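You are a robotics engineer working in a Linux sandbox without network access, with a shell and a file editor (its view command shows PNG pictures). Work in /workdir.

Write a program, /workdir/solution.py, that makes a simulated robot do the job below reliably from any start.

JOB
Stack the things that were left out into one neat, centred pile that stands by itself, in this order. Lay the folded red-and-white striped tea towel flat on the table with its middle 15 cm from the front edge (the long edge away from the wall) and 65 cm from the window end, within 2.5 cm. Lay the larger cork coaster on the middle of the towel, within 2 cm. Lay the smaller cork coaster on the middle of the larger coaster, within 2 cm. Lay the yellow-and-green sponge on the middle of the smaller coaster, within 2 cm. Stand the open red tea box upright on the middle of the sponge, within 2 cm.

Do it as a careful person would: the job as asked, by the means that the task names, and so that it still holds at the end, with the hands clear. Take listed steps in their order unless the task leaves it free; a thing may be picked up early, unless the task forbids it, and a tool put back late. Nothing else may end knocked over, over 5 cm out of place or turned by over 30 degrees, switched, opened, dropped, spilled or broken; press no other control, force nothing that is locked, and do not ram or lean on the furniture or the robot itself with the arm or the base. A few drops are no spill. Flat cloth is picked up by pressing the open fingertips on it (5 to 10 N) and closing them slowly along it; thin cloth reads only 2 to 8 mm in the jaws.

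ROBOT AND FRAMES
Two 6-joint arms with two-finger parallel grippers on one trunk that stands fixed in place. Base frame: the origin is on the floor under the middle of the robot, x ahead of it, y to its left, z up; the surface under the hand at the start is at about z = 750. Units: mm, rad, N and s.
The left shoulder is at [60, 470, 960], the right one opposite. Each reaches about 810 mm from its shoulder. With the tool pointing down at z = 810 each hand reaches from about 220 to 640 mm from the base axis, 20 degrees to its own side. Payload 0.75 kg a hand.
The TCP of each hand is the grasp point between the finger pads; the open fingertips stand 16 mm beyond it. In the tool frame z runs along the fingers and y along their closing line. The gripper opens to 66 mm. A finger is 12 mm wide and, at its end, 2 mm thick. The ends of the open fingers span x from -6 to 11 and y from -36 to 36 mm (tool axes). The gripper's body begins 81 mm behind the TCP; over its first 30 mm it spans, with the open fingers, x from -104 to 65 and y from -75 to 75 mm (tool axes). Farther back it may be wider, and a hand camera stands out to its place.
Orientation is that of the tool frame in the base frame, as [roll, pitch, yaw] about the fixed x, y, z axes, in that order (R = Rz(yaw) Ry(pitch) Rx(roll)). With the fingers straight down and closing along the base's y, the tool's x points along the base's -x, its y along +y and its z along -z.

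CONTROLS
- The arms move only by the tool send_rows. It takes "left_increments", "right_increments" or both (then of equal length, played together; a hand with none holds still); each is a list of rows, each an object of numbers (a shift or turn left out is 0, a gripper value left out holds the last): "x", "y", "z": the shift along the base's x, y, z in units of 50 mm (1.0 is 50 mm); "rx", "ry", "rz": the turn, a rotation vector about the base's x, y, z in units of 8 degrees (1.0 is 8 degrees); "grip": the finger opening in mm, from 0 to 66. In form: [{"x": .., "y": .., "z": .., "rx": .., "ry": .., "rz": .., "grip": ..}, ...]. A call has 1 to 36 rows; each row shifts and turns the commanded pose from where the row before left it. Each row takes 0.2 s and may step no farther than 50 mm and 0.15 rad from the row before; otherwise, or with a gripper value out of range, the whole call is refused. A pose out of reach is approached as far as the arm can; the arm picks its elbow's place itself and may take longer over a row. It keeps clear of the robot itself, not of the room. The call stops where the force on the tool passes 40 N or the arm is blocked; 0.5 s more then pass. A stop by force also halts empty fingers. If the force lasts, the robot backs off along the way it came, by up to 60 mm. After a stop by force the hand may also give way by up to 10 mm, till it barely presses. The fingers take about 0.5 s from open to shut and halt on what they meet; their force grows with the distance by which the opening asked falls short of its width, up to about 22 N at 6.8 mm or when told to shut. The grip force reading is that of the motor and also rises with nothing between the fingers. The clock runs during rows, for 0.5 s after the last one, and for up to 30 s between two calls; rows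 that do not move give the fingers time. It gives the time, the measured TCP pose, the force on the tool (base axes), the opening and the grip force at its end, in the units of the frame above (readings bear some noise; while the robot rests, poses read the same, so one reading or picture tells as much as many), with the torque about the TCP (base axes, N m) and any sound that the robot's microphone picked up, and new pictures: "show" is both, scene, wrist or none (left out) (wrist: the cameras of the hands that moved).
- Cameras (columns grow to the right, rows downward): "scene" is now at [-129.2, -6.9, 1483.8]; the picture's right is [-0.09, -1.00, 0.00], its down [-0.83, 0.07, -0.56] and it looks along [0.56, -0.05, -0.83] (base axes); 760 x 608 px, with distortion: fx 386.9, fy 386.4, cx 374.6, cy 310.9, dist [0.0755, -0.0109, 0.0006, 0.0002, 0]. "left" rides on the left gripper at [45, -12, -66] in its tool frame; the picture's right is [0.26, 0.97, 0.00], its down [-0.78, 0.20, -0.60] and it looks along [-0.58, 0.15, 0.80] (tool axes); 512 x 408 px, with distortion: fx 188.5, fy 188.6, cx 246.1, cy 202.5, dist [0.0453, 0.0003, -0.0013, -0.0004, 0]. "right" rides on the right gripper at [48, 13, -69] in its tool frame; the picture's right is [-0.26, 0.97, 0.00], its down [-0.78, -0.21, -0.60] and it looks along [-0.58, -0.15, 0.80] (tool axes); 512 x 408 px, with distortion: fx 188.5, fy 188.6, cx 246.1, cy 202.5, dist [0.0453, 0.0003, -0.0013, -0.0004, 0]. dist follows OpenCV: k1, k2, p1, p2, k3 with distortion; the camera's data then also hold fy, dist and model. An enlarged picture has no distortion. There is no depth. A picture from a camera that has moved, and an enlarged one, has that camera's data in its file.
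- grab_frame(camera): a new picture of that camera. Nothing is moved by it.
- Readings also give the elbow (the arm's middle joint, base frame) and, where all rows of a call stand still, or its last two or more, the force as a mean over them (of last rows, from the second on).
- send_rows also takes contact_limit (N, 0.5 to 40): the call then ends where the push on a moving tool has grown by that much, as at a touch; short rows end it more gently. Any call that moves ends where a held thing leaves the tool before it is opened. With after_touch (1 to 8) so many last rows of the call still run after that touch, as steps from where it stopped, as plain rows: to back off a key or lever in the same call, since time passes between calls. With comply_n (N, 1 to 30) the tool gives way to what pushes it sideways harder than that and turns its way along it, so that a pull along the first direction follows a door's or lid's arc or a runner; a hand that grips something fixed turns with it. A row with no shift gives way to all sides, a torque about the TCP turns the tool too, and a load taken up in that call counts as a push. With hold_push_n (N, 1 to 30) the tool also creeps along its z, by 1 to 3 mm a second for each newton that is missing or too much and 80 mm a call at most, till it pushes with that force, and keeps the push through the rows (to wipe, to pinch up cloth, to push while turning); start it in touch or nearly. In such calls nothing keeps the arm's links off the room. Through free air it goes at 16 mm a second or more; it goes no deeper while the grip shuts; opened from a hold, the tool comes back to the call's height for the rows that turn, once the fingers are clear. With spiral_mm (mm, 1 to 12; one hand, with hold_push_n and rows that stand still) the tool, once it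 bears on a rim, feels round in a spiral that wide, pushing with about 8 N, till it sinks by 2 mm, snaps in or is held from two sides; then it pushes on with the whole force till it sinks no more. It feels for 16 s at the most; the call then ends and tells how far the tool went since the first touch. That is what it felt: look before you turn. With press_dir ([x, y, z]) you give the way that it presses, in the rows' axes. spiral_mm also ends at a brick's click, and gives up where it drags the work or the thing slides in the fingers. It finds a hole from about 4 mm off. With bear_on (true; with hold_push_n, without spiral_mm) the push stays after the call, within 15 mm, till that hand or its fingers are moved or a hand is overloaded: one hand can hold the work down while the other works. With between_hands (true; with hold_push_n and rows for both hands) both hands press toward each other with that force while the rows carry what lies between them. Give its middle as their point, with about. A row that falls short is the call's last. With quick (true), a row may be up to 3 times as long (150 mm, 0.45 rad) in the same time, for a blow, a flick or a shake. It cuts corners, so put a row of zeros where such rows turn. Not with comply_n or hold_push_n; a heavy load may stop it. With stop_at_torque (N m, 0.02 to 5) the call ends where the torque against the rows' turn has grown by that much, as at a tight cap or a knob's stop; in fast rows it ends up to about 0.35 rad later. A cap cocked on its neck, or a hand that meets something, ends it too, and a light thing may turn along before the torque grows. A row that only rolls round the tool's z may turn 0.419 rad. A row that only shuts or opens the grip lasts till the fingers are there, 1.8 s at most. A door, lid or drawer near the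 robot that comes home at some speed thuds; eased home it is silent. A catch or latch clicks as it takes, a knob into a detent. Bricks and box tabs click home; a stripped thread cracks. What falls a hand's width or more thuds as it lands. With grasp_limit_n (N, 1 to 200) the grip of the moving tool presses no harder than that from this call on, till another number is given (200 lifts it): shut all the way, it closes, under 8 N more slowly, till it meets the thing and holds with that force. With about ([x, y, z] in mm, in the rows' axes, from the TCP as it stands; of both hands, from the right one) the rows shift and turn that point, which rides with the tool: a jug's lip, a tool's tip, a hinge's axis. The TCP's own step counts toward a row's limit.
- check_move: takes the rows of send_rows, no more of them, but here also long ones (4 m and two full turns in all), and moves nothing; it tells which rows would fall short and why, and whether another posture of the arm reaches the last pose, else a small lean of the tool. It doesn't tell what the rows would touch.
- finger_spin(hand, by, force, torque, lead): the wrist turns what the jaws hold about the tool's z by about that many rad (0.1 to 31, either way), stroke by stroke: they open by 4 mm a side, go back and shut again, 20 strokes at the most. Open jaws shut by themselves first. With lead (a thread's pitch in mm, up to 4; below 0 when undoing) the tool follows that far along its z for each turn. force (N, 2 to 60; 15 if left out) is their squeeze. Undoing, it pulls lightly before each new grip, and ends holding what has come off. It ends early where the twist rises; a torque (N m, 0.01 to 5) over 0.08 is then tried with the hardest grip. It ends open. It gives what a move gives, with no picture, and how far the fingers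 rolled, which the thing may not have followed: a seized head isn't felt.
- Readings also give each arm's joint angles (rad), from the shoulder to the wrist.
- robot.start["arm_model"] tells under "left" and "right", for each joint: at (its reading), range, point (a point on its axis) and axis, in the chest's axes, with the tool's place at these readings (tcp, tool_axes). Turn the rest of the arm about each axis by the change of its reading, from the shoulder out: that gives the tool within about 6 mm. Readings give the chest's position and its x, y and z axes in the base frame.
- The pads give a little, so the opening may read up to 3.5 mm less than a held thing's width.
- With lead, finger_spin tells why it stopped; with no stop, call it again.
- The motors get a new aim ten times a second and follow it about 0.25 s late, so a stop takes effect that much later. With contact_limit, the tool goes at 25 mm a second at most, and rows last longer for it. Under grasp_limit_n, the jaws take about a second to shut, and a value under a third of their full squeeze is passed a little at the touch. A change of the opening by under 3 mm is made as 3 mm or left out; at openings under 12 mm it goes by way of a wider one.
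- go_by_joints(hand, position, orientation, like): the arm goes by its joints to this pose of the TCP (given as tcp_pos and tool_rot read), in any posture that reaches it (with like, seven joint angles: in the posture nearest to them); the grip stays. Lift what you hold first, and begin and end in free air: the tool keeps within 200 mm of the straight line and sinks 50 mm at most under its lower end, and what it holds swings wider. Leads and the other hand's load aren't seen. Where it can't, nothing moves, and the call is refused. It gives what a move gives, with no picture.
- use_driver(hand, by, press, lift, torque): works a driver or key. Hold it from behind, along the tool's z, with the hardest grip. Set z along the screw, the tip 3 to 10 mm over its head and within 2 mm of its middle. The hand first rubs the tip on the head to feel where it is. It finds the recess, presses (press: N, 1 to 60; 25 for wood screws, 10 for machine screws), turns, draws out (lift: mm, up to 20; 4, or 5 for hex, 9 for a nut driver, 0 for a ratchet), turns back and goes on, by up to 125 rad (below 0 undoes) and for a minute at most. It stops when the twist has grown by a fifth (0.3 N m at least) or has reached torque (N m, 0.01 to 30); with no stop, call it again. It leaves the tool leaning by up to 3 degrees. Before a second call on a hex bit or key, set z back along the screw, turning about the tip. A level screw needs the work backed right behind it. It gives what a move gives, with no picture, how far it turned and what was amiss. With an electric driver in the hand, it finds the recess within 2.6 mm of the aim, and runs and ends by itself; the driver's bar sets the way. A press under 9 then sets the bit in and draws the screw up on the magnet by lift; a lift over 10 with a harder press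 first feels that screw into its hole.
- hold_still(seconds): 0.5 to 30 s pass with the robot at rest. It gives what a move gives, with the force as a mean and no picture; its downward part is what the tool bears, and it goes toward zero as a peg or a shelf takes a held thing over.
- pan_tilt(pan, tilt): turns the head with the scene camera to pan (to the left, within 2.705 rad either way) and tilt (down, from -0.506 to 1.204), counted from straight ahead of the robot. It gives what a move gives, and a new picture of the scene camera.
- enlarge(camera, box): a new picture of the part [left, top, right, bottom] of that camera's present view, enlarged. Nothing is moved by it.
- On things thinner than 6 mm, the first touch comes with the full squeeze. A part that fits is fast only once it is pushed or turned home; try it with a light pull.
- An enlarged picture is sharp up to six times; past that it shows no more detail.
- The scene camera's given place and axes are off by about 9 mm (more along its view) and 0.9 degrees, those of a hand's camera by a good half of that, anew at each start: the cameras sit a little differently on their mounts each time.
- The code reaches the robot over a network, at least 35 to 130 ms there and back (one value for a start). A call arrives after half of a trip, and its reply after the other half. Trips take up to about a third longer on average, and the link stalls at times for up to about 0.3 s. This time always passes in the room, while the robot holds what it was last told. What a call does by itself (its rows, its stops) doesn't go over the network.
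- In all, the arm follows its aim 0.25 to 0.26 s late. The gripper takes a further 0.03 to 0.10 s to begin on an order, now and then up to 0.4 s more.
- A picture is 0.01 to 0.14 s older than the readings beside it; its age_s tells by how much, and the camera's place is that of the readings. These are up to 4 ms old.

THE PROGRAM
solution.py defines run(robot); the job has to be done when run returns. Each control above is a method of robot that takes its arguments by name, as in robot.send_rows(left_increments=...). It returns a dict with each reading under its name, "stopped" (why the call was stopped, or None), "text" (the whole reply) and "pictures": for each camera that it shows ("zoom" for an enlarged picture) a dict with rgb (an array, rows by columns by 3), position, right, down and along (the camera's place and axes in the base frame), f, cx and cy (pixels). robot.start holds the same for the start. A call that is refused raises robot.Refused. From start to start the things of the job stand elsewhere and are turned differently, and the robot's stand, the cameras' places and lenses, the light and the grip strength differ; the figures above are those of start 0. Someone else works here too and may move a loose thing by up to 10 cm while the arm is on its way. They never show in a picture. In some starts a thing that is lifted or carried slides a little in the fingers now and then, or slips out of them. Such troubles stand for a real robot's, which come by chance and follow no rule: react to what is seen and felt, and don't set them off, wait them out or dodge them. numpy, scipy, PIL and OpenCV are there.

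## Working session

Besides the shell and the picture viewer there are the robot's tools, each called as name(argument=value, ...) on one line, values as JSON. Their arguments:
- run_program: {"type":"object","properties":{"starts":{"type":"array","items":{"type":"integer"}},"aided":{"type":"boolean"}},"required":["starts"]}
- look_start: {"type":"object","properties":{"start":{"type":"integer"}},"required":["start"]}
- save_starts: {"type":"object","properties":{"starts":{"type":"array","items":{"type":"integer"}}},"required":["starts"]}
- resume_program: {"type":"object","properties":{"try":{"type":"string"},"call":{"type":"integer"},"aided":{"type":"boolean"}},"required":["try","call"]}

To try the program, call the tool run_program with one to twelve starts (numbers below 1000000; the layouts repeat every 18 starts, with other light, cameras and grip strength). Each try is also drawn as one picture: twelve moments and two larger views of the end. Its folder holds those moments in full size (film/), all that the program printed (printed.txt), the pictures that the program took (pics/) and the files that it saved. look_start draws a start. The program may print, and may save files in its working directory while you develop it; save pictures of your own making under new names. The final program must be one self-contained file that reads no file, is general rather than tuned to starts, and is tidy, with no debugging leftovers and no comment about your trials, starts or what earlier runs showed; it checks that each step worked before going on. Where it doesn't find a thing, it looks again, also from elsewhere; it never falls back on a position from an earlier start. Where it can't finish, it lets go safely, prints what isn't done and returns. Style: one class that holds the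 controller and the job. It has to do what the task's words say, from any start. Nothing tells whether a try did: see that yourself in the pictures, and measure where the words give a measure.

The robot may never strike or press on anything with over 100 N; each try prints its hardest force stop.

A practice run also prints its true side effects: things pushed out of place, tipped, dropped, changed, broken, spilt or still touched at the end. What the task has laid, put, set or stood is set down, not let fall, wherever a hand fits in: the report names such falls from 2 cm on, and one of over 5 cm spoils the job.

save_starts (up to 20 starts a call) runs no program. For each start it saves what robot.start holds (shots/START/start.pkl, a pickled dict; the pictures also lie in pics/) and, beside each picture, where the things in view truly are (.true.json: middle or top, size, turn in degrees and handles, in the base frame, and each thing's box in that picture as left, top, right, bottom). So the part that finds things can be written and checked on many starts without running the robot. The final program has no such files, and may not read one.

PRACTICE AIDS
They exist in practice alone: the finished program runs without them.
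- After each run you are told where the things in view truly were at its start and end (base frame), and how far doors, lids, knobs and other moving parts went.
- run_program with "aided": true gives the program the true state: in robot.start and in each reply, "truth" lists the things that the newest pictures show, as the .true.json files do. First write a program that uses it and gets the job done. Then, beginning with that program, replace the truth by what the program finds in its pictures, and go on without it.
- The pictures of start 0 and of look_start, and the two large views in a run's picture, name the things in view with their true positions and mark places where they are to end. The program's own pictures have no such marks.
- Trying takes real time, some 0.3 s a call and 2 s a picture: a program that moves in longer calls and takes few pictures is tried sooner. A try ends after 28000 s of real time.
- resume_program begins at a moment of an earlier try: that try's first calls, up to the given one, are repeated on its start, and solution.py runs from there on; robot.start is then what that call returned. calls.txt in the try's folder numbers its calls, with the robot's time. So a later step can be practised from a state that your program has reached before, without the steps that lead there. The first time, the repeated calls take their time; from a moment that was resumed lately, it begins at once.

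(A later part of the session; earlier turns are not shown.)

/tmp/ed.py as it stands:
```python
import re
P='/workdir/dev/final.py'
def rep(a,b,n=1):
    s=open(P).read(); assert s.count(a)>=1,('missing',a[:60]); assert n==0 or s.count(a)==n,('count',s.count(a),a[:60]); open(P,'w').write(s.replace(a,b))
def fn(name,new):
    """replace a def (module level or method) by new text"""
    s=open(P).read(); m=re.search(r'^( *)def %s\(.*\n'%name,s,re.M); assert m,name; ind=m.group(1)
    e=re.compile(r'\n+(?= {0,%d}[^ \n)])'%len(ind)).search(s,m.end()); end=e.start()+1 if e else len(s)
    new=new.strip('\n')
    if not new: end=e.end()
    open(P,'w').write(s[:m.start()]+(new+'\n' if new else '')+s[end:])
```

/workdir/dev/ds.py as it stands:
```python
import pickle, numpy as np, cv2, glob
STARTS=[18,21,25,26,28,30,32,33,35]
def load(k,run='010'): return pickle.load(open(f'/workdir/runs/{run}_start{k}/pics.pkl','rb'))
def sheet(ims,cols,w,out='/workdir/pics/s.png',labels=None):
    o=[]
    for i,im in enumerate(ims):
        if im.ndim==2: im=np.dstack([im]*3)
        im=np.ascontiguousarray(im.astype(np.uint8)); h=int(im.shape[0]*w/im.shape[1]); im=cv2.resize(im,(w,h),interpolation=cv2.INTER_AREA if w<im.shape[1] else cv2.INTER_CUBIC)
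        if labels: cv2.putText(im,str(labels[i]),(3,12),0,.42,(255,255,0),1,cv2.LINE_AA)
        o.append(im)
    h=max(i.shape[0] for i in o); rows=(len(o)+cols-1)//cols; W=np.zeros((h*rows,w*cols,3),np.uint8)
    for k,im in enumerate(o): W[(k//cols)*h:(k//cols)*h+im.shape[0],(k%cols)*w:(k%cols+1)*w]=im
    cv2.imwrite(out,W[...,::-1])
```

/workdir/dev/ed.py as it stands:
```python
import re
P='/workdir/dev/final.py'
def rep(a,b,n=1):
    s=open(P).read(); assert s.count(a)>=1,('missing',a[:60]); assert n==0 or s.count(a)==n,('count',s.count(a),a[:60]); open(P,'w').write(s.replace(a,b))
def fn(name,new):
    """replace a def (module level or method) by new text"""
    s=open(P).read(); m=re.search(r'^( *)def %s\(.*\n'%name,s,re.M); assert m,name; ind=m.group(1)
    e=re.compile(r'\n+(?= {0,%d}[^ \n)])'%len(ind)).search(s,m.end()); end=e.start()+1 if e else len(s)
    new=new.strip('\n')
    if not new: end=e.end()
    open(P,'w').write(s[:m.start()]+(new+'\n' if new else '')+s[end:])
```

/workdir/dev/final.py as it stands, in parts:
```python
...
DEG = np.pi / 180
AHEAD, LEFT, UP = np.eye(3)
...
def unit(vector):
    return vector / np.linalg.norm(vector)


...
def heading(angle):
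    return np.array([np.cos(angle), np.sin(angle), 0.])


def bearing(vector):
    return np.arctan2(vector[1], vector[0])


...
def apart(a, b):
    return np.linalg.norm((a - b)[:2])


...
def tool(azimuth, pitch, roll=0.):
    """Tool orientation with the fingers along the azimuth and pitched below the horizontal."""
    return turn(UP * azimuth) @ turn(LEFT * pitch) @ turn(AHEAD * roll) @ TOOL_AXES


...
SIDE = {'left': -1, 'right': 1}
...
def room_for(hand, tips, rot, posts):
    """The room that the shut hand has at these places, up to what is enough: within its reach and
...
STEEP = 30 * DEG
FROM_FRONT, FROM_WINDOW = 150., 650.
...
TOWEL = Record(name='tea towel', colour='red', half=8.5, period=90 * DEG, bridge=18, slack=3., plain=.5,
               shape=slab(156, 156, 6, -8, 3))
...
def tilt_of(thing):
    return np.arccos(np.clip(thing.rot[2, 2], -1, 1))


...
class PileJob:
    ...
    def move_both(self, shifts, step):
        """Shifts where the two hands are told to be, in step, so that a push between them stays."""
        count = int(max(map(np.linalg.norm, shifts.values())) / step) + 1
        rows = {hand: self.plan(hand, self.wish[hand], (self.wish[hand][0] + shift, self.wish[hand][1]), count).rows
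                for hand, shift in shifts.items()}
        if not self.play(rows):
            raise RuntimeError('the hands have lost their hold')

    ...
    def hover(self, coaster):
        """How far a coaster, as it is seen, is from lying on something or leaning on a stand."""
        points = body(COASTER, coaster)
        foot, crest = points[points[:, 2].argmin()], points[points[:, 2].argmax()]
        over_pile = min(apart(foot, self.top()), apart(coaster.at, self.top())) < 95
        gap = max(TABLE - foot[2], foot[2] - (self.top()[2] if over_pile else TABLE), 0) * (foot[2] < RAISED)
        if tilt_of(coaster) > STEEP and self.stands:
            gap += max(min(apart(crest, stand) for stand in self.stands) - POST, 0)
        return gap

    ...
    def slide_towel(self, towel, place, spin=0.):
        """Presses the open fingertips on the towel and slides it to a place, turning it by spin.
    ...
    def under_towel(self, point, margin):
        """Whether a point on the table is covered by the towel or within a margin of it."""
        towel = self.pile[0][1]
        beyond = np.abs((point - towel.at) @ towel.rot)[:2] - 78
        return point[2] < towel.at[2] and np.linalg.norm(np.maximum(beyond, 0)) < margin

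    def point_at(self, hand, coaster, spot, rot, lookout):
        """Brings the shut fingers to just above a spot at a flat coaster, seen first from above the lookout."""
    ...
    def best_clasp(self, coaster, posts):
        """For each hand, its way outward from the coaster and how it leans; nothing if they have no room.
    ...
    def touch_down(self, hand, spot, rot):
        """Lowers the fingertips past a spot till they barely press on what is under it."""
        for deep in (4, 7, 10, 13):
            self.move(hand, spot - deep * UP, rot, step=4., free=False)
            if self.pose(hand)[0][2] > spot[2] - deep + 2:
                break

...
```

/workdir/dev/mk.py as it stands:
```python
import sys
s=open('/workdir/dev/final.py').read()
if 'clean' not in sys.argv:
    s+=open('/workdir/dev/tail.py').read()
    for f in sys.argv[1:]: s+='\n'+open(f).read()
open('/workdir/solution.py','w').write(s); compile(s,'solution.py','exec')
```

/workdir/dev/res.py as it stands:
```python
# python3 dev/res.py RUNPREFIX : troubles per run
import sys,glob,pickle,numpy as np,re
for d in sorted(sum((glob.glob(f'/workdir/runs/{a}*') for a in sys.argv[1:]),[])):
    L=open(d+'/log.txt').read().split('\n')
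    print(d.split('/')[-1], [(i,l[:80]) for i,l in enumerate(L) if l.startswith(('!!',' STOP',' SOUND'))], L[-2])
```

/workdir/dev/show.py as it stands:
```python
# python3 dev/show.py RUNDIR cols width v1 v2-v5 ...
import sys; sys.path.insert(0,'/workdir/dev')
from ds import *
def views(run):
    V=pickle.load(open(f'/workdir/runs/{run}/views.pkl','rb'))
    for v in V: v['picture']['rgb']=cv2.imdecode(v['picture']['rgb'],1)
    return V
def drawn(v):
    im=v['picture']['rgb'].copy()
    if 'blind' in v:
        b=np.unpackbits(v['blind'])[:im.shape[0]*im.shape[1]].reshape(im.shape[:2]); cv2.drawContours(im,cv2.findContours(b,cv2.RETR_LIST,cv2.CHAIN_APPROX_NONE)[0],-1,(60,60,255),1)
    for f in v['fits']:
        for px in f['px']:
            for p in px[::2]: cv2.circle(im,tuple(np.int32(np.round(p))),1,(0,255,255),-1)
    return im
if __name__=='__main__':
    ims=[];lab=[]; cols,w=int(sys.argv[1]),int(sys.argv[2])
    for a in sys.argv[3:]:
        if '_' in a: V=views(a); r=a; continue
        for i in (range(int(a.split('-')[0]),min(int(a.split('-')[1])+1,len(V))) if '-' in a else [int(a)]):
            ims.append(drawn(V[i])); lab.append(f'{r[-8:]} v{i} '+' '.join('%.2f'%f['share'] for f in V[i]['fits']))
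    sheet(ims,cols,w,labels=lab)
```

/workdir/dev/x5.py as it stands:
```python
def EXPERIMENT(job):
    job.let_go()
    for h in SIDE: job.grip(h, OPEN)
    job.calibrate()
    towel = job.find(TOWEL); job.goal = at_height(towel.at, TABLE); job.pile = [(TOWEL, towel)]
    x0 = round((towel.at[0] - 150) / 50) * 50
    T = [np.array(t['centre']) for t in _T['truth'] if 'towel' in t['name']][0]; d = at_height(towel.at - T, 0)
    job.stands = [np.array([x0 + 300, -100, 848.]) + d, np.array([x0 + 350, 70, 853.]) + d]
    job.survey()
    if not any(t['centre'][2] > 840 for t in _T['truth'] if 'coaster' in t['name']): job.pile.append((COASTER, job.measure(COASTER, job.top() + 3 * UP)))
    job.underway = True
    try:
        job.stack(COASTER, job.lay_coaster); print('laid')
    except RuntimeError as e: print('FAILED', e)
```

run_program(starts=[77,78,79,80,83,84])

```text
start 77: the program ran to its end; ended at 207 s after 141 calls; force stops 0; side effects: none; picture: runs/049_start77/film.png
truly, at the start (base frame, mm): folded tea towel middle [350.0, 365.0, 758.0], turned -118.0 degrees; table top [630.0, 150.0, 750.0], turned -90.0 degrees; coaster middle [550.0, -100.0, 848.0], turned -90.0 degrees; coaster middle [600.0, 70.0, 853.0], turned -90.0 degrees; sponge middle [595.0, 218.0, 766.0]; tea box middle [369.0, -362.0, 789.0], turned -90.0 degrees; milk jug middle [618.0, 70.0, 800.0], turned 0.0 degrees; mug middle [570.0, 445.0, 797.0], turned 110.0 degrees; mug middle [560.0, -82.0, 797.0], turned 90.0 degrees; opened yoghurt bottle middle [715.0, 350.0, 799.0], turned 80.0 degrees
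truly, at the end (base frame, mm): folded tea towel middle [400.0, 49.0, 758.0], turned -99.0 degrees; table top [630.0, 150.0, 750.0], turned -90.0 degrees; coaster middle [397.0, 50.0, 769.0], turned -77.0 degrees; coaster middle [397.0, 47.0, 775.0], turned -93.0 degrees; sponge middle [398.0, 47.0, 794.0]; tea box middle [401.0, 46.0, 849.0], turned -84.0 degrees; mug middle [570.0, 445.0, 797.0], turned 110.0 degrees; tall glass middle [590.0, 550.0, 825.0], turned -90.0 degrees; paper straw middle [545.0, 680.0, 858.0], turned 145.0 degrees; cocoa biscuit middle [605.0, -459.0, 761.0], turned -90.0 degrees; pint glass middle [569.0, 661.0, 825.0], turned -90.0 degrees; paper straw middle [592.0, 682.0, 858.0], turned 48.0 degrees; cocoa biscuit middle [605.0, -511.0, 761.0], turned -86.0 degrees; side plate middle [625.0, -485.0, 760.0], turned -90.0 degrees; cocoa biscuit middle [645.0, -459.0, 761.0], turned -94.0 degrees
truly, parts that move: syrup pump slides from 0 (shut) to 13 (open) mm: -0 at the start, -0 to -0 on the way, -0 at the end
The pile stands.

start 78: the program ran to its end; ended at 215 s after 151 calls; force stops 0; side effects: none; picture: runs/049_start78/film.png
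truly, at the start (base frame, mm): folded tea towel middle [352.0, 271.0, 758.0], turned 10.0 degrees; table top [630.0, 150.0, 750.0], turned -90.0 degrees; coaster middle [550.0, -100.0, 848.0], turned -90.0 degrees; coaster middle [600.0, 70.0, 853.0], turned -90.0 degrees; sponge middle [564.0, 308.0, 766.0]; tea box middle [308.0, -153.0, 789.0], turned -90.0 degrees; mug middle [560.0, -82.0, 797.0], turned 90.0 degrees; mug middle [570.0, 445.0, 797.0], turned 110.0 degrees; milk jug middle [618.0, 70.0, 800.0], turned 0.0 degrees; blue ice cream ball middle [613.0, -220.0, 779.0], turned -10.0 degrees; green ice cream ball middle [631.0, -188.0, 779.0], turned -50.0 degrees; blue ice cream ball middle [630.0, -208.0, 767.0], turned 110.0 degrees; opened yoghurt bottle middle [715.0, 350.0, 799.0], turned 80.0 degrees; green ice cream ball middle [628.0, -233.0, 767.0], turned 150.0 degrees; green ice cream ball middle [668.0, -188.0, 779.0], turned -90.0 degrees; small bowl middle [650.0, -220.0, 773.0], turned -90.0 degrees
truly, at the end (base frame, mm): folded tea towel middle [399.0, 53.0, 758.0], turned 6.0 degrees; table top [630.0, 150.0, 750.0], turned -90.0 degrees; coaster middle [397.0, 56.0, 769.0], turned -74.0 degrees; coaster middle [396.0, 54.0, 775.0], turned -87.0 degrees; sponge middle [401.0, 53.0, 794.0]; tea box middle [402.0, 51.0, 849.0], turned -95.0 degrees; mug middle [570.0, 445.0, 797.0], turned 110.0 degrees; tall glass middle [590.0, 550.0, 825.0], turned -90.0 degrees; cocoa biscuit middle [605.0, -459.0, 761.0], turned -90.0 degrees; pint glass middle [570.0, 661.0, 825.0], turned -90.0 degrees; cocoa biscuit middle [605.0, -511.0, 761.0], turned -86.0 degrees; paper straw middle [592.0, 682.0, 858.0], turned 48.0 degrees;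 side plate middle [625.0, -485.0, 760.0], turned -90.0 degrees; cocoa biscuit middle [645.0, -459.0, 761.0], turned -94.0 degrees
The pile stands.

start 79: the program ran to its end; ended at 205 s after 143 calls; force stops 0; side effects: none; picture: runs/049_start79/film.png
truly, at the start (base frame, mm): folded tea towel middle [370.0, 250.0, 758.0], turned -90.0 degrees; table top [630.0, 150.0, 750.0], turned -90.0 degrees; coaster middle [550.0, -100.0, 848.0], turned -90.0 degrees; coaster middle [600.0, 70.0, 853.0], turned -90.0 degrees; sponge middle [593.0, 177.0, 766.0]; tea box middle [421.0, -113.0, 789.0], turned -90.0 degrees; mug middle [560.0, -82.0, 797.0], turned 90.0 degrees; milk jug middle [618.0, 70.0, 800.0], turned 0.0 degrees; blue ice cream ball middle [613.0, -220.0, 779.0], turned -10.0 degrees; green ice cream ball middle [631.0, -188.0, 779.0], turned -50.0 degrees; blue ice cream ball middle [630.0, -208.0, 767.0], turned 110.0 degrees; small bowl middle [650.0, -220.0, 773.0], turned -90.0 degrees; green ice cream ball middle [668.0, -188.0, 779.0], turned -90.0 degrees; green ice cream ball middle [650.0, -220.0, 767.0], turned -90.0 degrees; green ice cream ball middle [649.0, -245.0, 767.0], turned -50.0 degrees; green ice cream ball middle [671.0, -208.0, 767.0], turned 30.0 degrees
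truly, at the end (base frame, mm): folded tea towel middle [401.0, 55.0, 758.0], turned -90.0 degrees; table top [630.0, 150.0, 750.0], turned -90.0 degrees; coaster middle [399.0, 55.0, 769.0], turned -77.0 degrees; coaster middle [402.0, 54.0, 775.0], turned -94.0 degrees; sponge middle [399.0, 53.0, 794.0]; tea box middle [398.0, 53.0, 849.0], turned -87.0 degrees; mug middle [570.0, 445.0, 797.0], turned 110.0 degrees; tall glass middle [590.0, 550.0, 825.0], turned -90.0 degrees; paper straw middle [545.0, 680.0, 858.0], turned 145.0 degrees; cocoa biscuit middle [605.0, -459.0, 761.0], turned -90.0 degrees; cocoa biscuit middle [605.0, -511.0, 761.0], turned -86.0 degrees; pint glass middle [569.0, 661.0, 825.0], turned -90.0 degrees; paper straw middle [598.0, 671.0, 858.0], turned 15.0 degrees; paper straw middle [592.0, 682.0, 858.0], turned 48.0 degrees; side plate middle [625.0, -485.0, 760.0], turned -90.0 degrees; cocoa biscuit middle [645.0, -459.0, 761.0], turned -94.0 degrees
The pile stands.

start 80: the program ran to its end; ended at 223 s after 155 calls; force stops 0; side effects: none; picture: runs/049_start80/film.png
truly, at the start (base frame, mm): folded tea towel middle [312.0, 232.0, 758.0], turned -93.0 degrees; table top [630.0, 150.0, 750.0], turned -90.0 degrees; coaster middle [550.0, -100.0, 848.0], turned -90.0 degrees; coaster middle [600.0, 70.0, 853.0], turned -90.0 degrees; sponge middle [468.0, 344.0, 766.0]; tea box middle [299.0, -278.0, 789.0], turned -90.0 degrees; mug middle [570.0, 445.0, 797.0], turned 110.0 degrees; mug middle [560.0, -82.0, 797.0], turned 90.0 degrees; opened yoghurt bottle middle [715.0, 350.0, 799.0], turned 80.0 degrees; tall glass middle [590.0, 550.0, 825.0], turned -90.0 degrees; milk jug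 middle [618.0, 70.0, 800.0], turned 0.0 degrees; blue ice cream ball middle [613.0, -220.0, 779.0], turned -10.0 degrees; paper straw middle [573.0, 631.0, 858.0], turned -84.0 degrees; green ice cream ball middle [631.0, -188.0, 779.0], turned -50.0 degrees; paper straw middle [585.0, 635.0, 858.0], turned -50.0 degrees; round glass middle [710.0, 480.0, 796.0], turned -90.0 degrees
truly, at the end (base frame, mm): folded tea towel middle [401.0, 48.0, 758.0], turned -91.0 degrees; table top [630.0, 150.0, 750.0], turned -90.0 degrees; coaster middle [398.0, 50.0, 769.0], turned -76.0 degrees; coaster middle [396.0, 50.0, 775.0], turned -85.0 degrees; sponge middle [399.0, 46.0, 794.0]; tea box middle [397.0, 47.0, 849.0], turned -95.0 degrees; mug middle [570.0, 445.0, 797.0], turned 110.0 degrees; paper straw middle [573.0, 631.0, 858.0], turned -84.0 degrees; tall glass middle [590.0, 550.0, 825.0], turned -90.0 degrees; paper straw middle [585.0, 635.0, 858.0], turned -50.0 degrees; paper straw middle [545.0, 680.0, 858.0], turned 145.0 degrees; paper straw middle [593.0, 641.0, 858.0], turned -37.0 degrees; paper straw middle [552.0, 686.0, 858.0], turned 134.0 degrees; cocoa biscuit middle [605.0, -459.0, 761.0], turned -90.0 degrees; pint glass middle [570.0, 661.0, 825.0], turned -90.0 degrees; paper straw middle [598.0, 671.0, 858.0], turned 15.0 degrees
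The pile stands.

start 83: the program ran to its end; ended at 222 s after 152 calls; force stops 0; side effects: none; picture: runs/049_start83/film.png
truly, at the start (base frame, mm): folded tea towel middle [283.0, 327.0, 758.0], turned 88.0 degrees; table top [580.0, 150.0, 750.0], turned -90.0 degrees; coaster middle [500.0, -100.0, 848.0], turned -90.0 degrees; coaster middle [550.0, 70.0, 853.0], turned -90.0 degrees; sponge middle [599.0, 202.0, 766.0]; tea box middle [312.0, -275.0, 789.0], turned -90.0 degrees; mug middle [510.0, -82.0, 797.0], turned 90.0 degrees; blue ice cream ball middle [563.0, -220.0, 779.0], turned -10.0 degrees; green ice cream ball middle [581.0, -188.0, 779.0], turned -50.0 degrees; milk jug middle [568.0, 70.0, 800.0], turned 0.0 degrees; blue ice cream ball middle [580.0, -208.0, 767.0], turned 110.0 degrees; green ice cream ball middle [578.0, -233.0, 767.0], turned 150.0 degrees; green ice cream ball middle [600.0, -195.0, 767.0], turned 70.0 degrees; green ice cream ball middle [618.0, -188.0, 779.0], turned -90.0 degrees; small bowl middle [600.0, -220.0, 773.0], turned -90.0 degrees; green ice cream ball middle [600.0, -220.0, 767.0], turned -90.0 degrees
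truly, at the end (base frame, mm): folded tea towel middle [355.0, 46.0, 758.0], turned 87.0 degrees; table top [580.0, 150.0, 750.0], turned -90.0 degrees; coaster middle [357.0, 47.0, 769.0], turned -73.0 degrees; coaster middle [361.0, 47.0, 775.0], turned -89.0 degrees; sponge middle [359.0, 45.0, 794.0]; tea box middle [360.0, 44.0, 849.0], turned -84.0 degrees; mug middle [520.0, 445.0, 797.0], turned 110.0 degrees; paper straw middle [523.0, 631.0, 858.0], turned -84.0 degrees; tall glass middle [540.0, 550.0, 825.0], turned -90.0 degrees; paper straw middle [535.0, 635.0, 858.0], turned -50.0 degrees; cocoa biscuit middle [555.0, -459.0, 761.0], turned -90.0 degrees; paper straw middle [550.0, 657.0, 858.0], turned -14.0 degrees; cocoa biscuit middle [555.0, -511.0, 761.0], turned -86.0 degrees; paper straw middle [548.0, 671.0, 858.0], turned 15.0 degrees; paper straw middle [542.0, 682.0, 858.0], turned 48.0 degrees; pint glass middle [520.0, 661.0, 825.0], turned -90.0 degrees
truly, parts that move: syrup pump slides from 0 (shut) to 13 (open) mm: -0 at the start, -0 to -0 on the way, -0 at the end
The pile stands.

start 84: the program ran to its end; ended at 214 s after 153 calls; force stops 0; side effects: none; picture: runs/049_start84/film.png
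truly, at the start (base frame, mm): folded tea towel middle [353.0, 177.0, 758.0], turned -66.0 degrees; table top [580.0, 150.0, 750.0], turned -90.0 degrees; coaster middle [500.0, -100.0, 848.0], turned -90.0 degrees; coaster middle [550.0, 70.0, 853.0], turned -90.0 degrees; sponge middle [541.0, 196.0, 766.0]; tea box middle [269.0, -250.0, 789.0], turned -90.0 degrees; mug middle [510.0, -82.0, 797.0], turned 90.0 degrees; blue ice cream ball middle [563.0, -220.0, 779.0], turned -10.0 degrees; milk jug middle [568.0, 70.0, 800.0], turned 0.0 degrees; green ice cream ball middle [581.0, -188.0, 779.0], turned -50.0 degrees; blue ice cream ball middle [580.0, -208.0, 767.0], turned 110.0 degrees; green ice cream ball middle [578.0, -233.0, 767.0], turned 150.0 degrees; green ice cream ball middle [618.0, -188.0, 779.0], turned -90.0 degrees; small bowl middle [600.0, -220.0, 773.0], turned -90.0 degrees; green ice cream ball middle [600.0, -220.0, 767.0], turned -90.0 degrees; green ice cream ball middle [599.0, -245.0, 767.0], turned -50.0 degrees
truly, at the end (base frame, mm): folded tea towel middle [339.0, 51.0, 758.0], turned -75.0 degrees; table top [580.0, 150.0, 750.0], turned -90.0 degrees; coaster middle [338.0, 54.0, 769.0], turned -79.0 degrees; coaster middle [340.0, 52.0, 775.0], turned -89.0 degrees; sponge middle [339.0, 50.0, 794.0]; tea box middle [339.0, 47.0, 849.0], turned -87.0 degrees; mug middle [520.0, 445.0, 797.0], turned 110.0 degrees; paper straw middle [523.0, 631.0, 858.0], turned -84.0 degrees; tall glass middle [540.0, 550.0, 825.0], turned -90.0 degrees; paper straw middle [535.0, 635.0, 858.0], turned -50.0 degrees; paper straw middle [550.0, 657.0, 858.0], turned -14.0 degrees; cocoa biscuit middle [555.0, -459.0, 761.0], turned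 -90.0 degrees; paper straw middle [548.0, 671.0, 858.0], turned 15.0 degrees; cocoa biscuit middle [555.0, -511.0, 761.0], turned -86.0 degrees; paper straw middle [542.0, 682.0, 858.0], turned 48.0 degrees; pint glass middle [520.0, 661.0, 825.0], turned -90.0 degrees
Looking again, as the tea towel is not where it was.
The pile stands.
```

View /workdir/runs/049_start84/film.png

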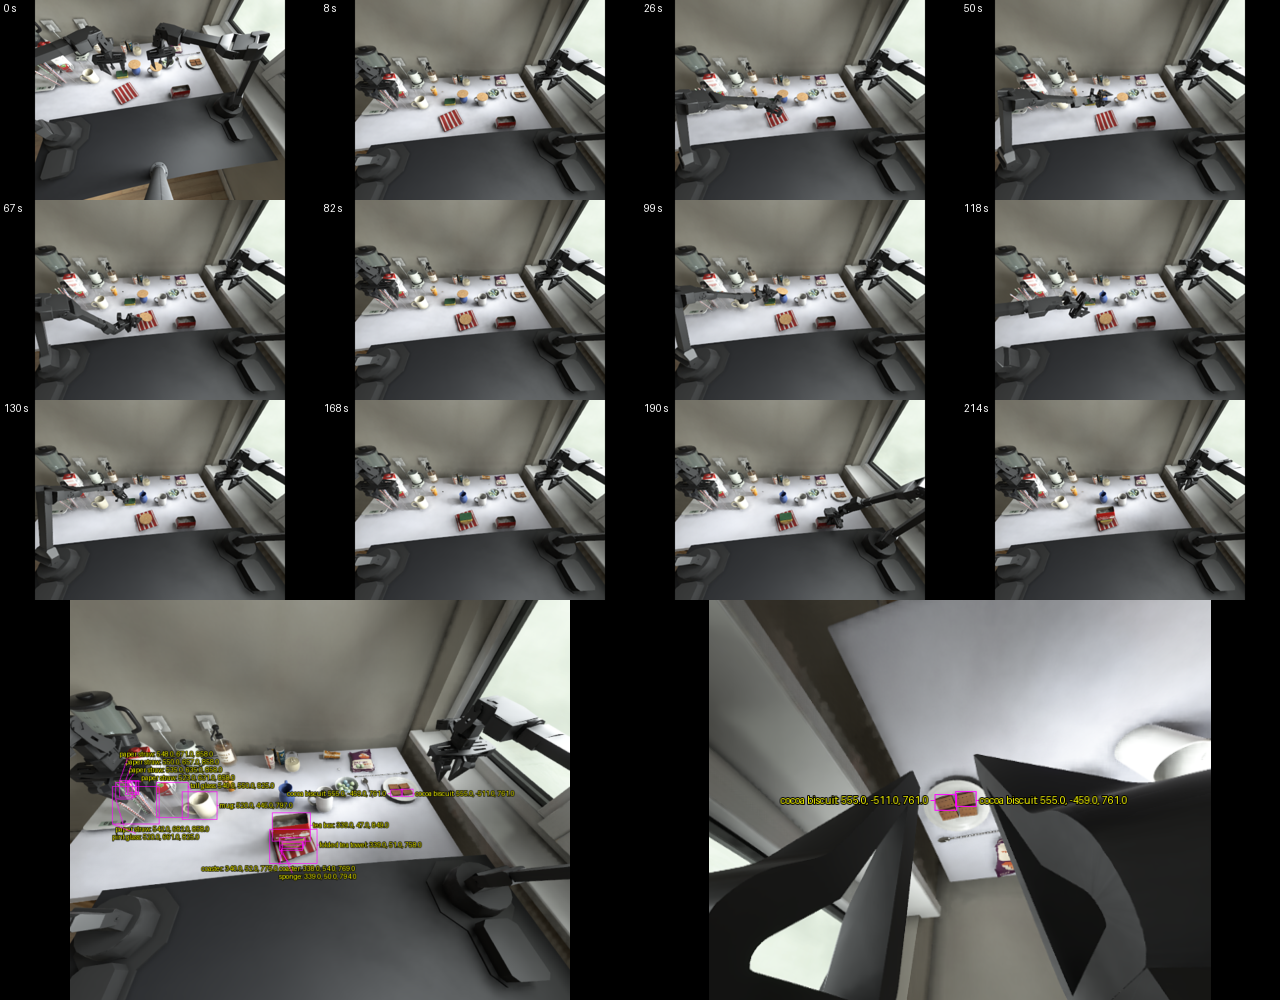

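```bash
cd /workdir; python3 - <<'EOF'
import json,glob
seen=set()
for f in sorted(glob.glob('shots/*/pics/*scene*.true.json')):
    d=json.load(open(f))
    T=d if isinstance(d,list) else d.get('things',d)
    for t in T:
        if 'coaster' in t['name']: seen.add((t['name'],tuple(t['size']),t['centre'][2]))
print(seen)
EOF
python3 dev/res.py 049; grep -n -B8 -A3 '!!' runs/049_start84/log.txt | cut -c1-200
```

```text
{('coaster', (100.0, 100.0, 6.0), 853.0), ('coaster', (100.0, 100.0, 6.0), 848.0)}
049_start77 [] t 206.3
049_start78 [(103, ' STOP stopped in row 3 (left hand): the held thing left the tool; the commanded '), (104, ' STOP stopped in row 2 (left hand): the held thing left the tool; the commanded ')] t 214.3
049_start79 [(100, ' STOP stopped in row 3 (left hand): the held thing left the tool; the commanded ')] t 204.5
049_start80 [(106, ' STOP stopped in row 3 (left hand): the held thing left the tool; the commanded '), (108, ' STOP stopped in row 2 (left hand): the held thing left the tool; the commanded ')] t 222.8
049_start83 [(110, ' STOP stopped in row 3 (left hand): the held thing left the tool; the commanded '), (112, ' STOP stopped in row 2 (left hand): the held thing left the tool; the commanded ')] t 221.4
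049_start84 [(19, "!! slide_towel RuntimeError('the tea towel is not where it was')"), (115, ' STOP stopped in row 5 (left hand): the held thing left the tool; the commanded ')] t 213.6
12- edge [190.9 171. 750. ] [-100. -2.6 0. ]
13- #15 swing_to l [319.7 428.4 1054.8] [-0.3 -1.6 -0.2] F [12. -3. 4.] op 66.0 0.1 [9 -18 106 0 91 9]
14- v11 measure tea towel exp [349.9 175.2 757.3] <[350.1 175.3 756.8] yaw 25 tilt 0.3 sup 0.98 sh 0.98> 
15- find_goal [340.9 53.3 750. ]
16-== slide_towel <[349.5 175. 757.9] yaw 25 tilt 0.2 sup 0.97 sh 0.97> [340.9 53.3 750. ] -0.4305617485483637
17- #17 swing_to l [349.2 176. 905.4] [-0.3 1. -0.9] F [1. -1. 6.] op 66.0 0.0 [47 8 107 -4 53 18]
18- #18 move l [348.5 174.1 781.3] [-1. -0.8 -0. ] F [1. -2. 6.] op 66.0 0.0 [47 23 115 -6 31 21]
19- v12 measure tea towel exp [349.5 175. 757.9] <[379.4 131.3 757.6] yaw 23 tilt 0.2 sup 0.98 sh 0.73> 
20:!! slide_towel RuntimeError('the tea towel is not where it was')
21-== let_go
22- #20 move l [339.4 177.9 826.2] [-1. -1.1 0.9] F [9. -8. -7.] op 66.0 0.1 [48 15 116 -6 37 21]
23- #21 move l [339.4 176.9 951.5] [-0. -1.1 1.5] F [-0. -2. -8.] op 66.0 0.0 [48 3 105 -4 60 18]
```

```bash
cd /workdir/dev; cp final.py final_v6.py; python3 mk.py x5.py; sed -n 75,79p ../runs/034_start75/calls.txt | cut -c1-150
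```

```text
75 87.5 s send_rows
76 87.5 s check_move
77 89.0 s send_rows
```

resume_program(try="034_start75", call=77, aided=true)

```text
start 75: the program ran to its end; ended at 227 s after 422 calls; force stops 0; side effects: mat was dropped, not set down; coaster was let fall 22 cm into its place; picture: runs/050_start75/film.png
truly, at the start (base frame, mm): folded tea towel middle [375.0, 234.0, 758.0], turned -168.0 degrees; table top [630.0, 150.0, 750.0], turned -90.0 degrees; coaster middle [550.0, -100.0, 848.0], turned -90.0 degrees; coaster middle [600.0, 70.0, 853.0], turned -90.0 degrees; sponge middle [616.0, 193.0, 766.0]; tea box middle [370.0, -247.0, 789.0], turned -90.0 degrees; mug middle [560.0, -82.0, 797.0], turned 90.0 degrees; milk jug middle [618.0, 70.0, 800.0], turned 0.0 degrees
truly, at the end (base frame, mm): folded tea towel middle [398.0, 47.0, 758.0], turned -180.0 degrees; table top [630.0, 150.0, 750.0], turned -90.0 degrees; coaster middle [321.0, -428.0, 800.0], turned 0.0 degrees; coaster middle [600.0, 70.0, 853.0], turned -90.0 degrees; sponge middle [616.0, 193.0, 766.0]; tea box middle [370.0, -247.0, 789.0], turned -90.0 degrees; mug middle [570.0, 445.0, 797.0], turned 110.0 degrees; paper straw middle [573.0, 631.0, 858.0], turned -84.0 degrees; tall glass middle [590.0, 550.0, 825.0], turned -90.0 degrees; paper straw middle [585.0, 635.0, 858.0], turned -50.0 degrees; paper straw middle [545.0, 680.0, 858.0], turned 145.0 degrees; paper straw middle [597.0, 648.0, 858.0], turned -26.0 degrees; cocoa biscuit middle [605.0, -459.0, 761.0], turned -90.0 degrees; paper straw middle [600.0, 657.0, 858.0], turned -14.0 degrees; cocoa biscuit middle [605.0, -511.0, 761.0], turned -86.0 degrees; paper straw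 middle [598.0, 671.0, 858.0], turned 15.0 degrees
truly, parts that move: window handle turns from 0 (shut) to 90 (open) degrees: 0 at the start, 0 to 0 on the way, 0 at the end
Looking again, as the coaster is not to be seen.
Looking again, as the coaster is not to be seen.
Looking again, as the coaster is not to be seen.
Looking again, as the coaster is not to be seen.
Looking again, as the coaster is not to be seen.
Looking again, as the coaster is not to be seen.
Looking again, as the coaster is not to be seen.
Looking again, as the coaster is not to be seen.
Looking again, as the coaster is not to be seen.
FAILED the coaster does not come to its place
```

```bash
cd /workdir; grep -vE " move | grip |swing_to" runs/050_start75/log.txt | cut -c1-200 | sed -n 4,22p; python3 - <<'EOF'
import sys; sys.path.insert(0,'dev')
from show import *
V=views('050_start75')
big=[i for i,v in enumerate(V) if v['picture']['rgb'].shape[:2]==(608,760) and 'dist' in v['picture']]
print(big[:10])
sheet([drawn(V[i]) for i in big[3:5]],2,640)
EOF
```

```text
 v8 measure tea towel exp [392.8 34.9 758.6] <[393. 33.3 758.6] yaw 1 tilt 0.4 sup 0.62 sh 0.62> TRUE [398.0, 47.0, 758.0] yaw -180.0 tilt 0
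 v11 measure coaster exp [605.3 60.3 844. ] <[595.4 58.1 851. ] yaw -1 tilt 0.2 sup 1.00 sh 1.00> TRUE [600.0, 70.0, 853.0] yaw -90.0 tilt 0
 v12 measure coaster exp [605.3 60.3 844. ] <[593.5 57.9 849.3] yaw 35 tilt 95.7 sup 1.00 sh 1.00> TRUE [600.0, 70.0, 853.0] yaw -90.0 tilt 0
 measure_fallen <[605.3 60.3 844. ] yaw -0 tilt 0.7 sup 1.00 sh 1.00> -> [595.4 58.1 851. ] n [-0.3 -0.1 100. ] hover 0
 v13 measure coaster exp [310.7 -439.4 805.8] <[312.8 -442.7 801.2] yaw -8 tilt 45.5 sup 1.00 sh 1.00> TRUE [321.0, -428.0, 800.0] yaw 0.0 tilt 90
 v14 measure coaster exp [310.7 -439.4 805.8] <[313.3 -440.7 800.4] yaw 180 tilt 89.6 sup 1.00 sh 1.00> TRUE [321.0, -428.0, 800.0] yaw 0.0 tilt 90
 measure_fallen <[310.7 -439.4 805.8] yaw -9 tilt 45.4 sup 0.99 sh 0.99> -> None
 v15 measure coaster exp [574.2 -464.3 808.3] None TRUE [321.0, -428.0, 800.0] yaw 0.0 tilt 90
 v16 measure coaster exp [574.2 -464.3 808.3] None TRUE [321.0, -428.0, 800.0] yaw 0.0 tilt 90
 measure_fallen <[574.2 -464.3 808.3] yaw 1 tilt 12.2 sup 0.86 sh 0.86> -> None
 v17 measure coaster exp [668.5 319.9 840.4] None TRUE [600.0, 70.0, 853.0] yaw -90.0 tilt 0
 v18 measure coaster exp [668.5 319.9 840.4] None TRUE [600.0, 70.0, 853.0] yaw -90.0 tilt 0
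 measure_fallen <[668.5 319.9 840.4] yaw 5 tilt 77.0 sup 0.62 sh 0.62> -> None
 v19 measure coaster exp [799.8 -184.2 824.1] None TRUE [600.0, 70.0, 853.0] yaw -90.0 tilt 0
 v20 measure coaster exp [799.8 -184.2 824.1] None TRUE [600.0, 70.0, 853.0] yaw -90.0 tilt 0
 measure_fallen <[799.8 -184.2 824.1] yaw -9 tilt 43.6 sup 0.31 sh 0.31> -> None
 v22 measure coaster exp [605. 60.3 844.3] <[595.3 58.1 851.2] yaw 11 tilt 0.2 sup 1.00 sh 1.00> TRUE [600.0, 70.0, 853.0] yaw -90.0 tilt 0
 v23 measure coaster exp [605. 60.3 844.3] <[593.6 57.9 849.3] yaw 40 tilt 95.7 sup 1.00 sh 1.00> TRUE [600.0, 70.0, 853.0] yaw -90.0 tilt 0
 measure_fallen <[605. 60.3 844.3] yaw -0 tilt 0.7 sup 1.00 sh 1.00> -> [595.3 58.1 851.2] n [-0.3 -0.1 100. ] hover 0
[4, 5, 7, 9, 10, 21, 32, 39, 50, 53]
```

View /workdir/pics/s.png

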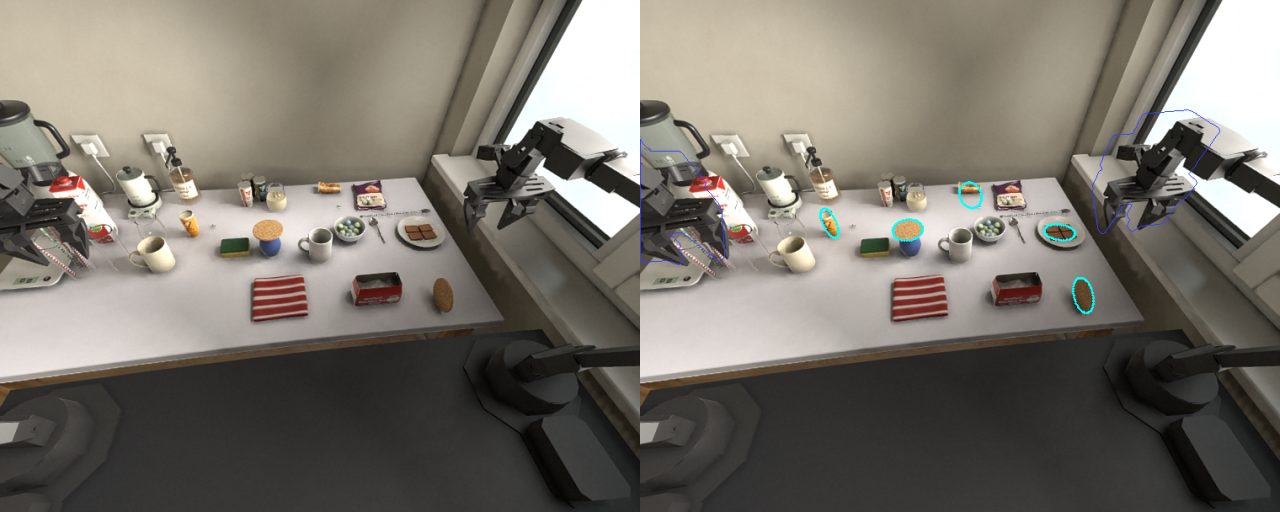

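```bash
cd /workdir/dev; cat > /tmp/e.py <<'EOF'
from ed import *
rep('''is from lying on something or leaning on a stand."""''', '''is from lying on something, leaning on a stand or standing on its rim."""''')
rep("if tilt_of(coaster) > STEEP and self.stands:", "if tilt_of(coaster) > STEEP and abs(coaster.rot[2, 2]) > .08 and self.stands:")
EOF
PYTHONPATH=. python3 /tmp/e.py; python3 mk.py x5.py
```

```text
(no output)
```

resume_program(try="034_start75", call=77, aided=true)

```text
start 75: the program ran to its end; ended at 190 s after 121 calls; force stops 0; side effects: mat was dropped, not set down; picture: runs/051_start75/film.png
truly, at the start (base frame, mm): folded tea towel middle [375.0, 234.0, 758.0], turned -168.0 degrees; table top [630.0, 150.0, 750.0], turned -90.0 degrees; coaster middle [550.0, -100.0, 848.0], turned -90.0 degrees; coaster middle [600.0, 70.0, 853.0], turned -90.0 degrees; sponge middle [616.0, 193.0, 766.0]; tea box middle [370.0, -247.0, 789.0], turned -90.0 degrees; mug middle [560.0, -82.0, 797.0], turned 90.0 degrees; milk jug middle [618.0, 70.0, 800.0], turned 0.0 degrees
truly, at the end (base frame, mm): folded tea towel middle [362.0, 156.0, 758.0], turned -178.0 degrees; table top [630.0, 150.0, 750.0], turned -90.0 degrees; coaster middle [323.0, -484.0, 753.0], turned -77.0 degrees; coaster middle [600.0, 70.0, 853.0], turned -90.0 degrees; sponge middle [616.0, 193.0, 766.0]; tea box middle [370.0, -247.0, 789.0], turned -90.0 degrees; mug middle [570.0, 445.0, 797.0], turned 110.0 degrees; tall glass middle [590.0, 550.0, 825.0], turned -90.0 degrees; paper straw middle [545.0, 680.0, 858.0], turned 145.0 degrees; cocoa biscuit middle [605.0, -459.0, 761.0], turned -90.0 degrees; pint glass middle [570.0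, 661.0, 825.0], turned -90.0 degrees; paper straw middle [598.0, 671.0, 858.0], turned 15.0 degrees; cocoa biscuit middle [605.0, -511.0, 761.0], turned -86.0 degrees; paper straw middle [592.0, 682.0, 858.0], turned 48.0 degrees; side plate middle [625.0, -485.0, 760.0], turned -90.0 degrees; cocoa biscuit middle [645.0, -459.0, 761.0], turned -94.0 degrees
Looking again, as the hands have no room at the coaster.
Looking again, as the hands have no room at the coaster.
Looking again, as the hands have no room at the coaster.
Looking again, as the hands have no room at the coaster.
Looking again, as the hands have no room at the coaster.
Looking again, as the hands have no room at the coaster.
Looking again, as the hands have no room at the coaster.
Looking again, as the hands have no room at the coaster.
FAILED the coaster does not come to its place
```

```bash
cd /workdir; grep -E "^==|^!!|fallen.*hover| STOP" runs/051_start75/log.txt | cut -c1-200 | sed -n 1,14p
```

```text
== let_go
 measure_fallen <[605.2 60.2 844.1] yaw -0 tilt 0.7 sup 1.00 sh 1.00> -> [595.3 58. 851.1] n [-0.3 -0.1 100. ] hover 0
 measure_fallen <[303.1 -482.2 770.6] yaw 33 tilt 83.2 sup 1.00 sh 1.00> -> [313.1 -494.7 756.6] n [0.4 0.6 100. ] hover 4
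== lay_coaster <[313.1 -494.7 756.6] yaw 167 tilt 0.4 sup 1.00 sh 1.00>
== lay_flat_coaster <[313.1 -494.7 756.6] yaw 167 tilt 0.4 sup 1.00 sh 1.00>
== make_room <[313.2 -494.8 756.5] yaw 167 tilt 0.5 sup 1.00 sh 1.00>
== slide_towel <[392.9 33.1 758.6] yaw 1 tilt 0.4 sup 0.62 sh 0.62> [362.9 133.1 750. ]
== let_go
 measure_fallen <[604.9 60.2 844.3] yaw -0 tilt 0.9 sup 1.00 sh 1.00> -> [595.3 58. 851.1] n [-0.3 -0.1 100. ] hover 0
 measure_fallen <[303. -482.1 770.9] yaw 33 tilt 83.3 sup 1.00 sh 1.00> -> [313.1 -494.7 756.6] n [0.4 0.6 100. ] hover 4
== lay_coaster <[313.1 -494.7 756.6] yaw 167 tilt 0.4 sup 0.99 sh 0.99>
== lay_flat_coaster <[313.1 -494.7 756.6] yaw 167 tilt 0.4 sup 0.99 sh 0.99>
== make_room <[313.2 -494.8 756.5] yaw 167 tilt 0.4 sup 1.00 sh 1.00>
!! make_room RuntimeError('the hands have no room at the coaster')
```

```bash
cd /workdir/dev; cat > /tmp/e.py <<'EOF'
from ed import *
fn('make_room', '''
    def best_push(self, coaster, posts):
        """A hand, its orientation and its way for pushing a coaster to where it can be clasped, or else nearer."""
        pushers = list(product(SIDE, [tool(azimuth * DEG, pitch * DEG) for pitch in (75, 62)
                                      for azimuth in (0, -20, 20, -40, 40, -60, 60)]))
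        options = []
        for angle, length in product(range(0, 360, 15), (30, 55, 80, 105)):
            way = heading(angle * DEG)
            end, tips = coaster.at + length * way, [coaster.at + k * way for k in (-66, length - 52)]
            if self.under_towel(end, 50) or end[0] < min(coaster.at[0], self.goal[0] - FROM_FRONT + 50) or any(
                    apart(spot, post) < min(apart(coaster.at, post), 95)
                    for spot in ((coaster.at + end) / 2, end) for post in posts):
                continue
            room, hand, rot = max(((room_for(hand, tips, rot, posts), hand, rot) for hand, rot in pushers),
                                  key=lambda pusher: pusher[0])
            if room > 0:
                rooms = [lean.room for lean in self.best_clasp(Record(at=end, rot=np.eye(3)), posts).values()]
                merit = min(room, *rooms) - length / 40 if rooms else room - apart(end, self.goal)
                options.append((merit, hand, rot, *tips))
        if not options:
            raise RuntimeError('the hands have no room at the coaster')
        return max(options, key=lambda option: option[0])[1:]

    def make_room(self, coaster, posts):
        """Slides the towel out of the way or, once that is done, pushes the coaster by its rim."""
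        towel, aside = self.pile[0][1], self.goal + [-30, 100, 0]
        if apart(towel.at, aside) > 30:
            return self.slide_towel(towel, aside)
        hand, rot, start, end = self.best_push(coaster, posts)
        self.point_at(hand, coaster, start, rot, coaster.at - 30 * heading(bearing(rot[:, 2])))
        self.touch_down(hand, start, rot)
        self.move_both({hand: end - start}, 4.)
        self.move_both({hand: 8 * unit(start - end) + 30 * UP}, 6.)
''')
EOF
PYTHONPATH=. python3 /tmp/e.py; python3 mk.py x5.py; sed -n '78,100p' ../runs/051_start75/calls.txt | tr '\n' ';'; cat > /tmp/t.py <<'EOF'
import sys,time; sys.path.insert(0,'/workdir/dev')
import numpy as np, final as F
from final import *
np.set_printoptions(precision=0,suppress=True)
j=object.__new__(PileJob); j.goal=np.array([400,50,750.]); j.pile=[(TOWEL,Record(at=np.array([370,150,758.]),rot=np.eye(3)))]
posts=[np.array([550,-100,848.]),np.array([600,70,853.])]+[np.array([370,-247+k,828.]) for k in (-40,0,40)]
for c in [(323,-484),(473,-86),(470,-250),(520,-10),(650,-20),(450,400)]:
    at=np.array([*c,753.]); print(c,end=': ')
    for i in range(8):
        if j.best_clasp(Record(at=at,rot=np.eye(3)),posts): print('clasp');break
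        t=time.time()
        try: h,rot,s,e=j.best_push(Record(at=at,rot=np.eye(3)),posts)
        except RuntimeError as x: print(x);break
        at=e+52*unit(e-s); print(h[0],at[:2],'%.1fs'%(time.time()-t),end=' ')
    else: print()
EOF
python3 /tmp/t.py
```

```text
78 91.4 s go_by_joints;79 92.7 s send_rows;80 95.3 s send_rows;81 95.4 s grab_frame;82 95.5 s grab_frame;83 95.6 s grab_frame;84 95.7 s grab_frame;85 96.8 s pan_tilt;86 97.9 s pan_tilt;87 98.7 s enlarge;88 99.9 s pan_tilt;89 100.8 s enlarge;90 101.9 s pan_tilt;91 103.0 s pan_tilt;92 104.0 s enlarge;93 104.2 s enlarge;94 104.3 s enlarge;95 104.4 s enlarge;96 105.5 s pan_tilt;97 106.6 s enlarge;98 106.7 s enlarge;99 108.4 s go_by_joints;100 110.0 s send_rows;(323, -484): r [ 350. -383.] 1.7s r [ 321. -375.] 0.7s r [ 350. -383.] 0.6s r [ 321. -375.] 0.7s r [ 350. -383.] 0.6s r [ 321. -375.] 0.7s r [ 350. -383.] 0.5s r [ 321. -375.] 0.7s 
(473, -86): r [481. -57.] 0.2s r [466. -83.] 0.2s l [ 438. -131.] 0.3s clasp
(470, -250): the hands have no room at the coaster
(520, -10): the hands have no room at the coaster
(650, -20): the hands have no room at the coaster
(450, 400): l [423. 299.] 2.5s l [514. 246.] 1.8s l [514. 141.] 1.8s clasp
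```

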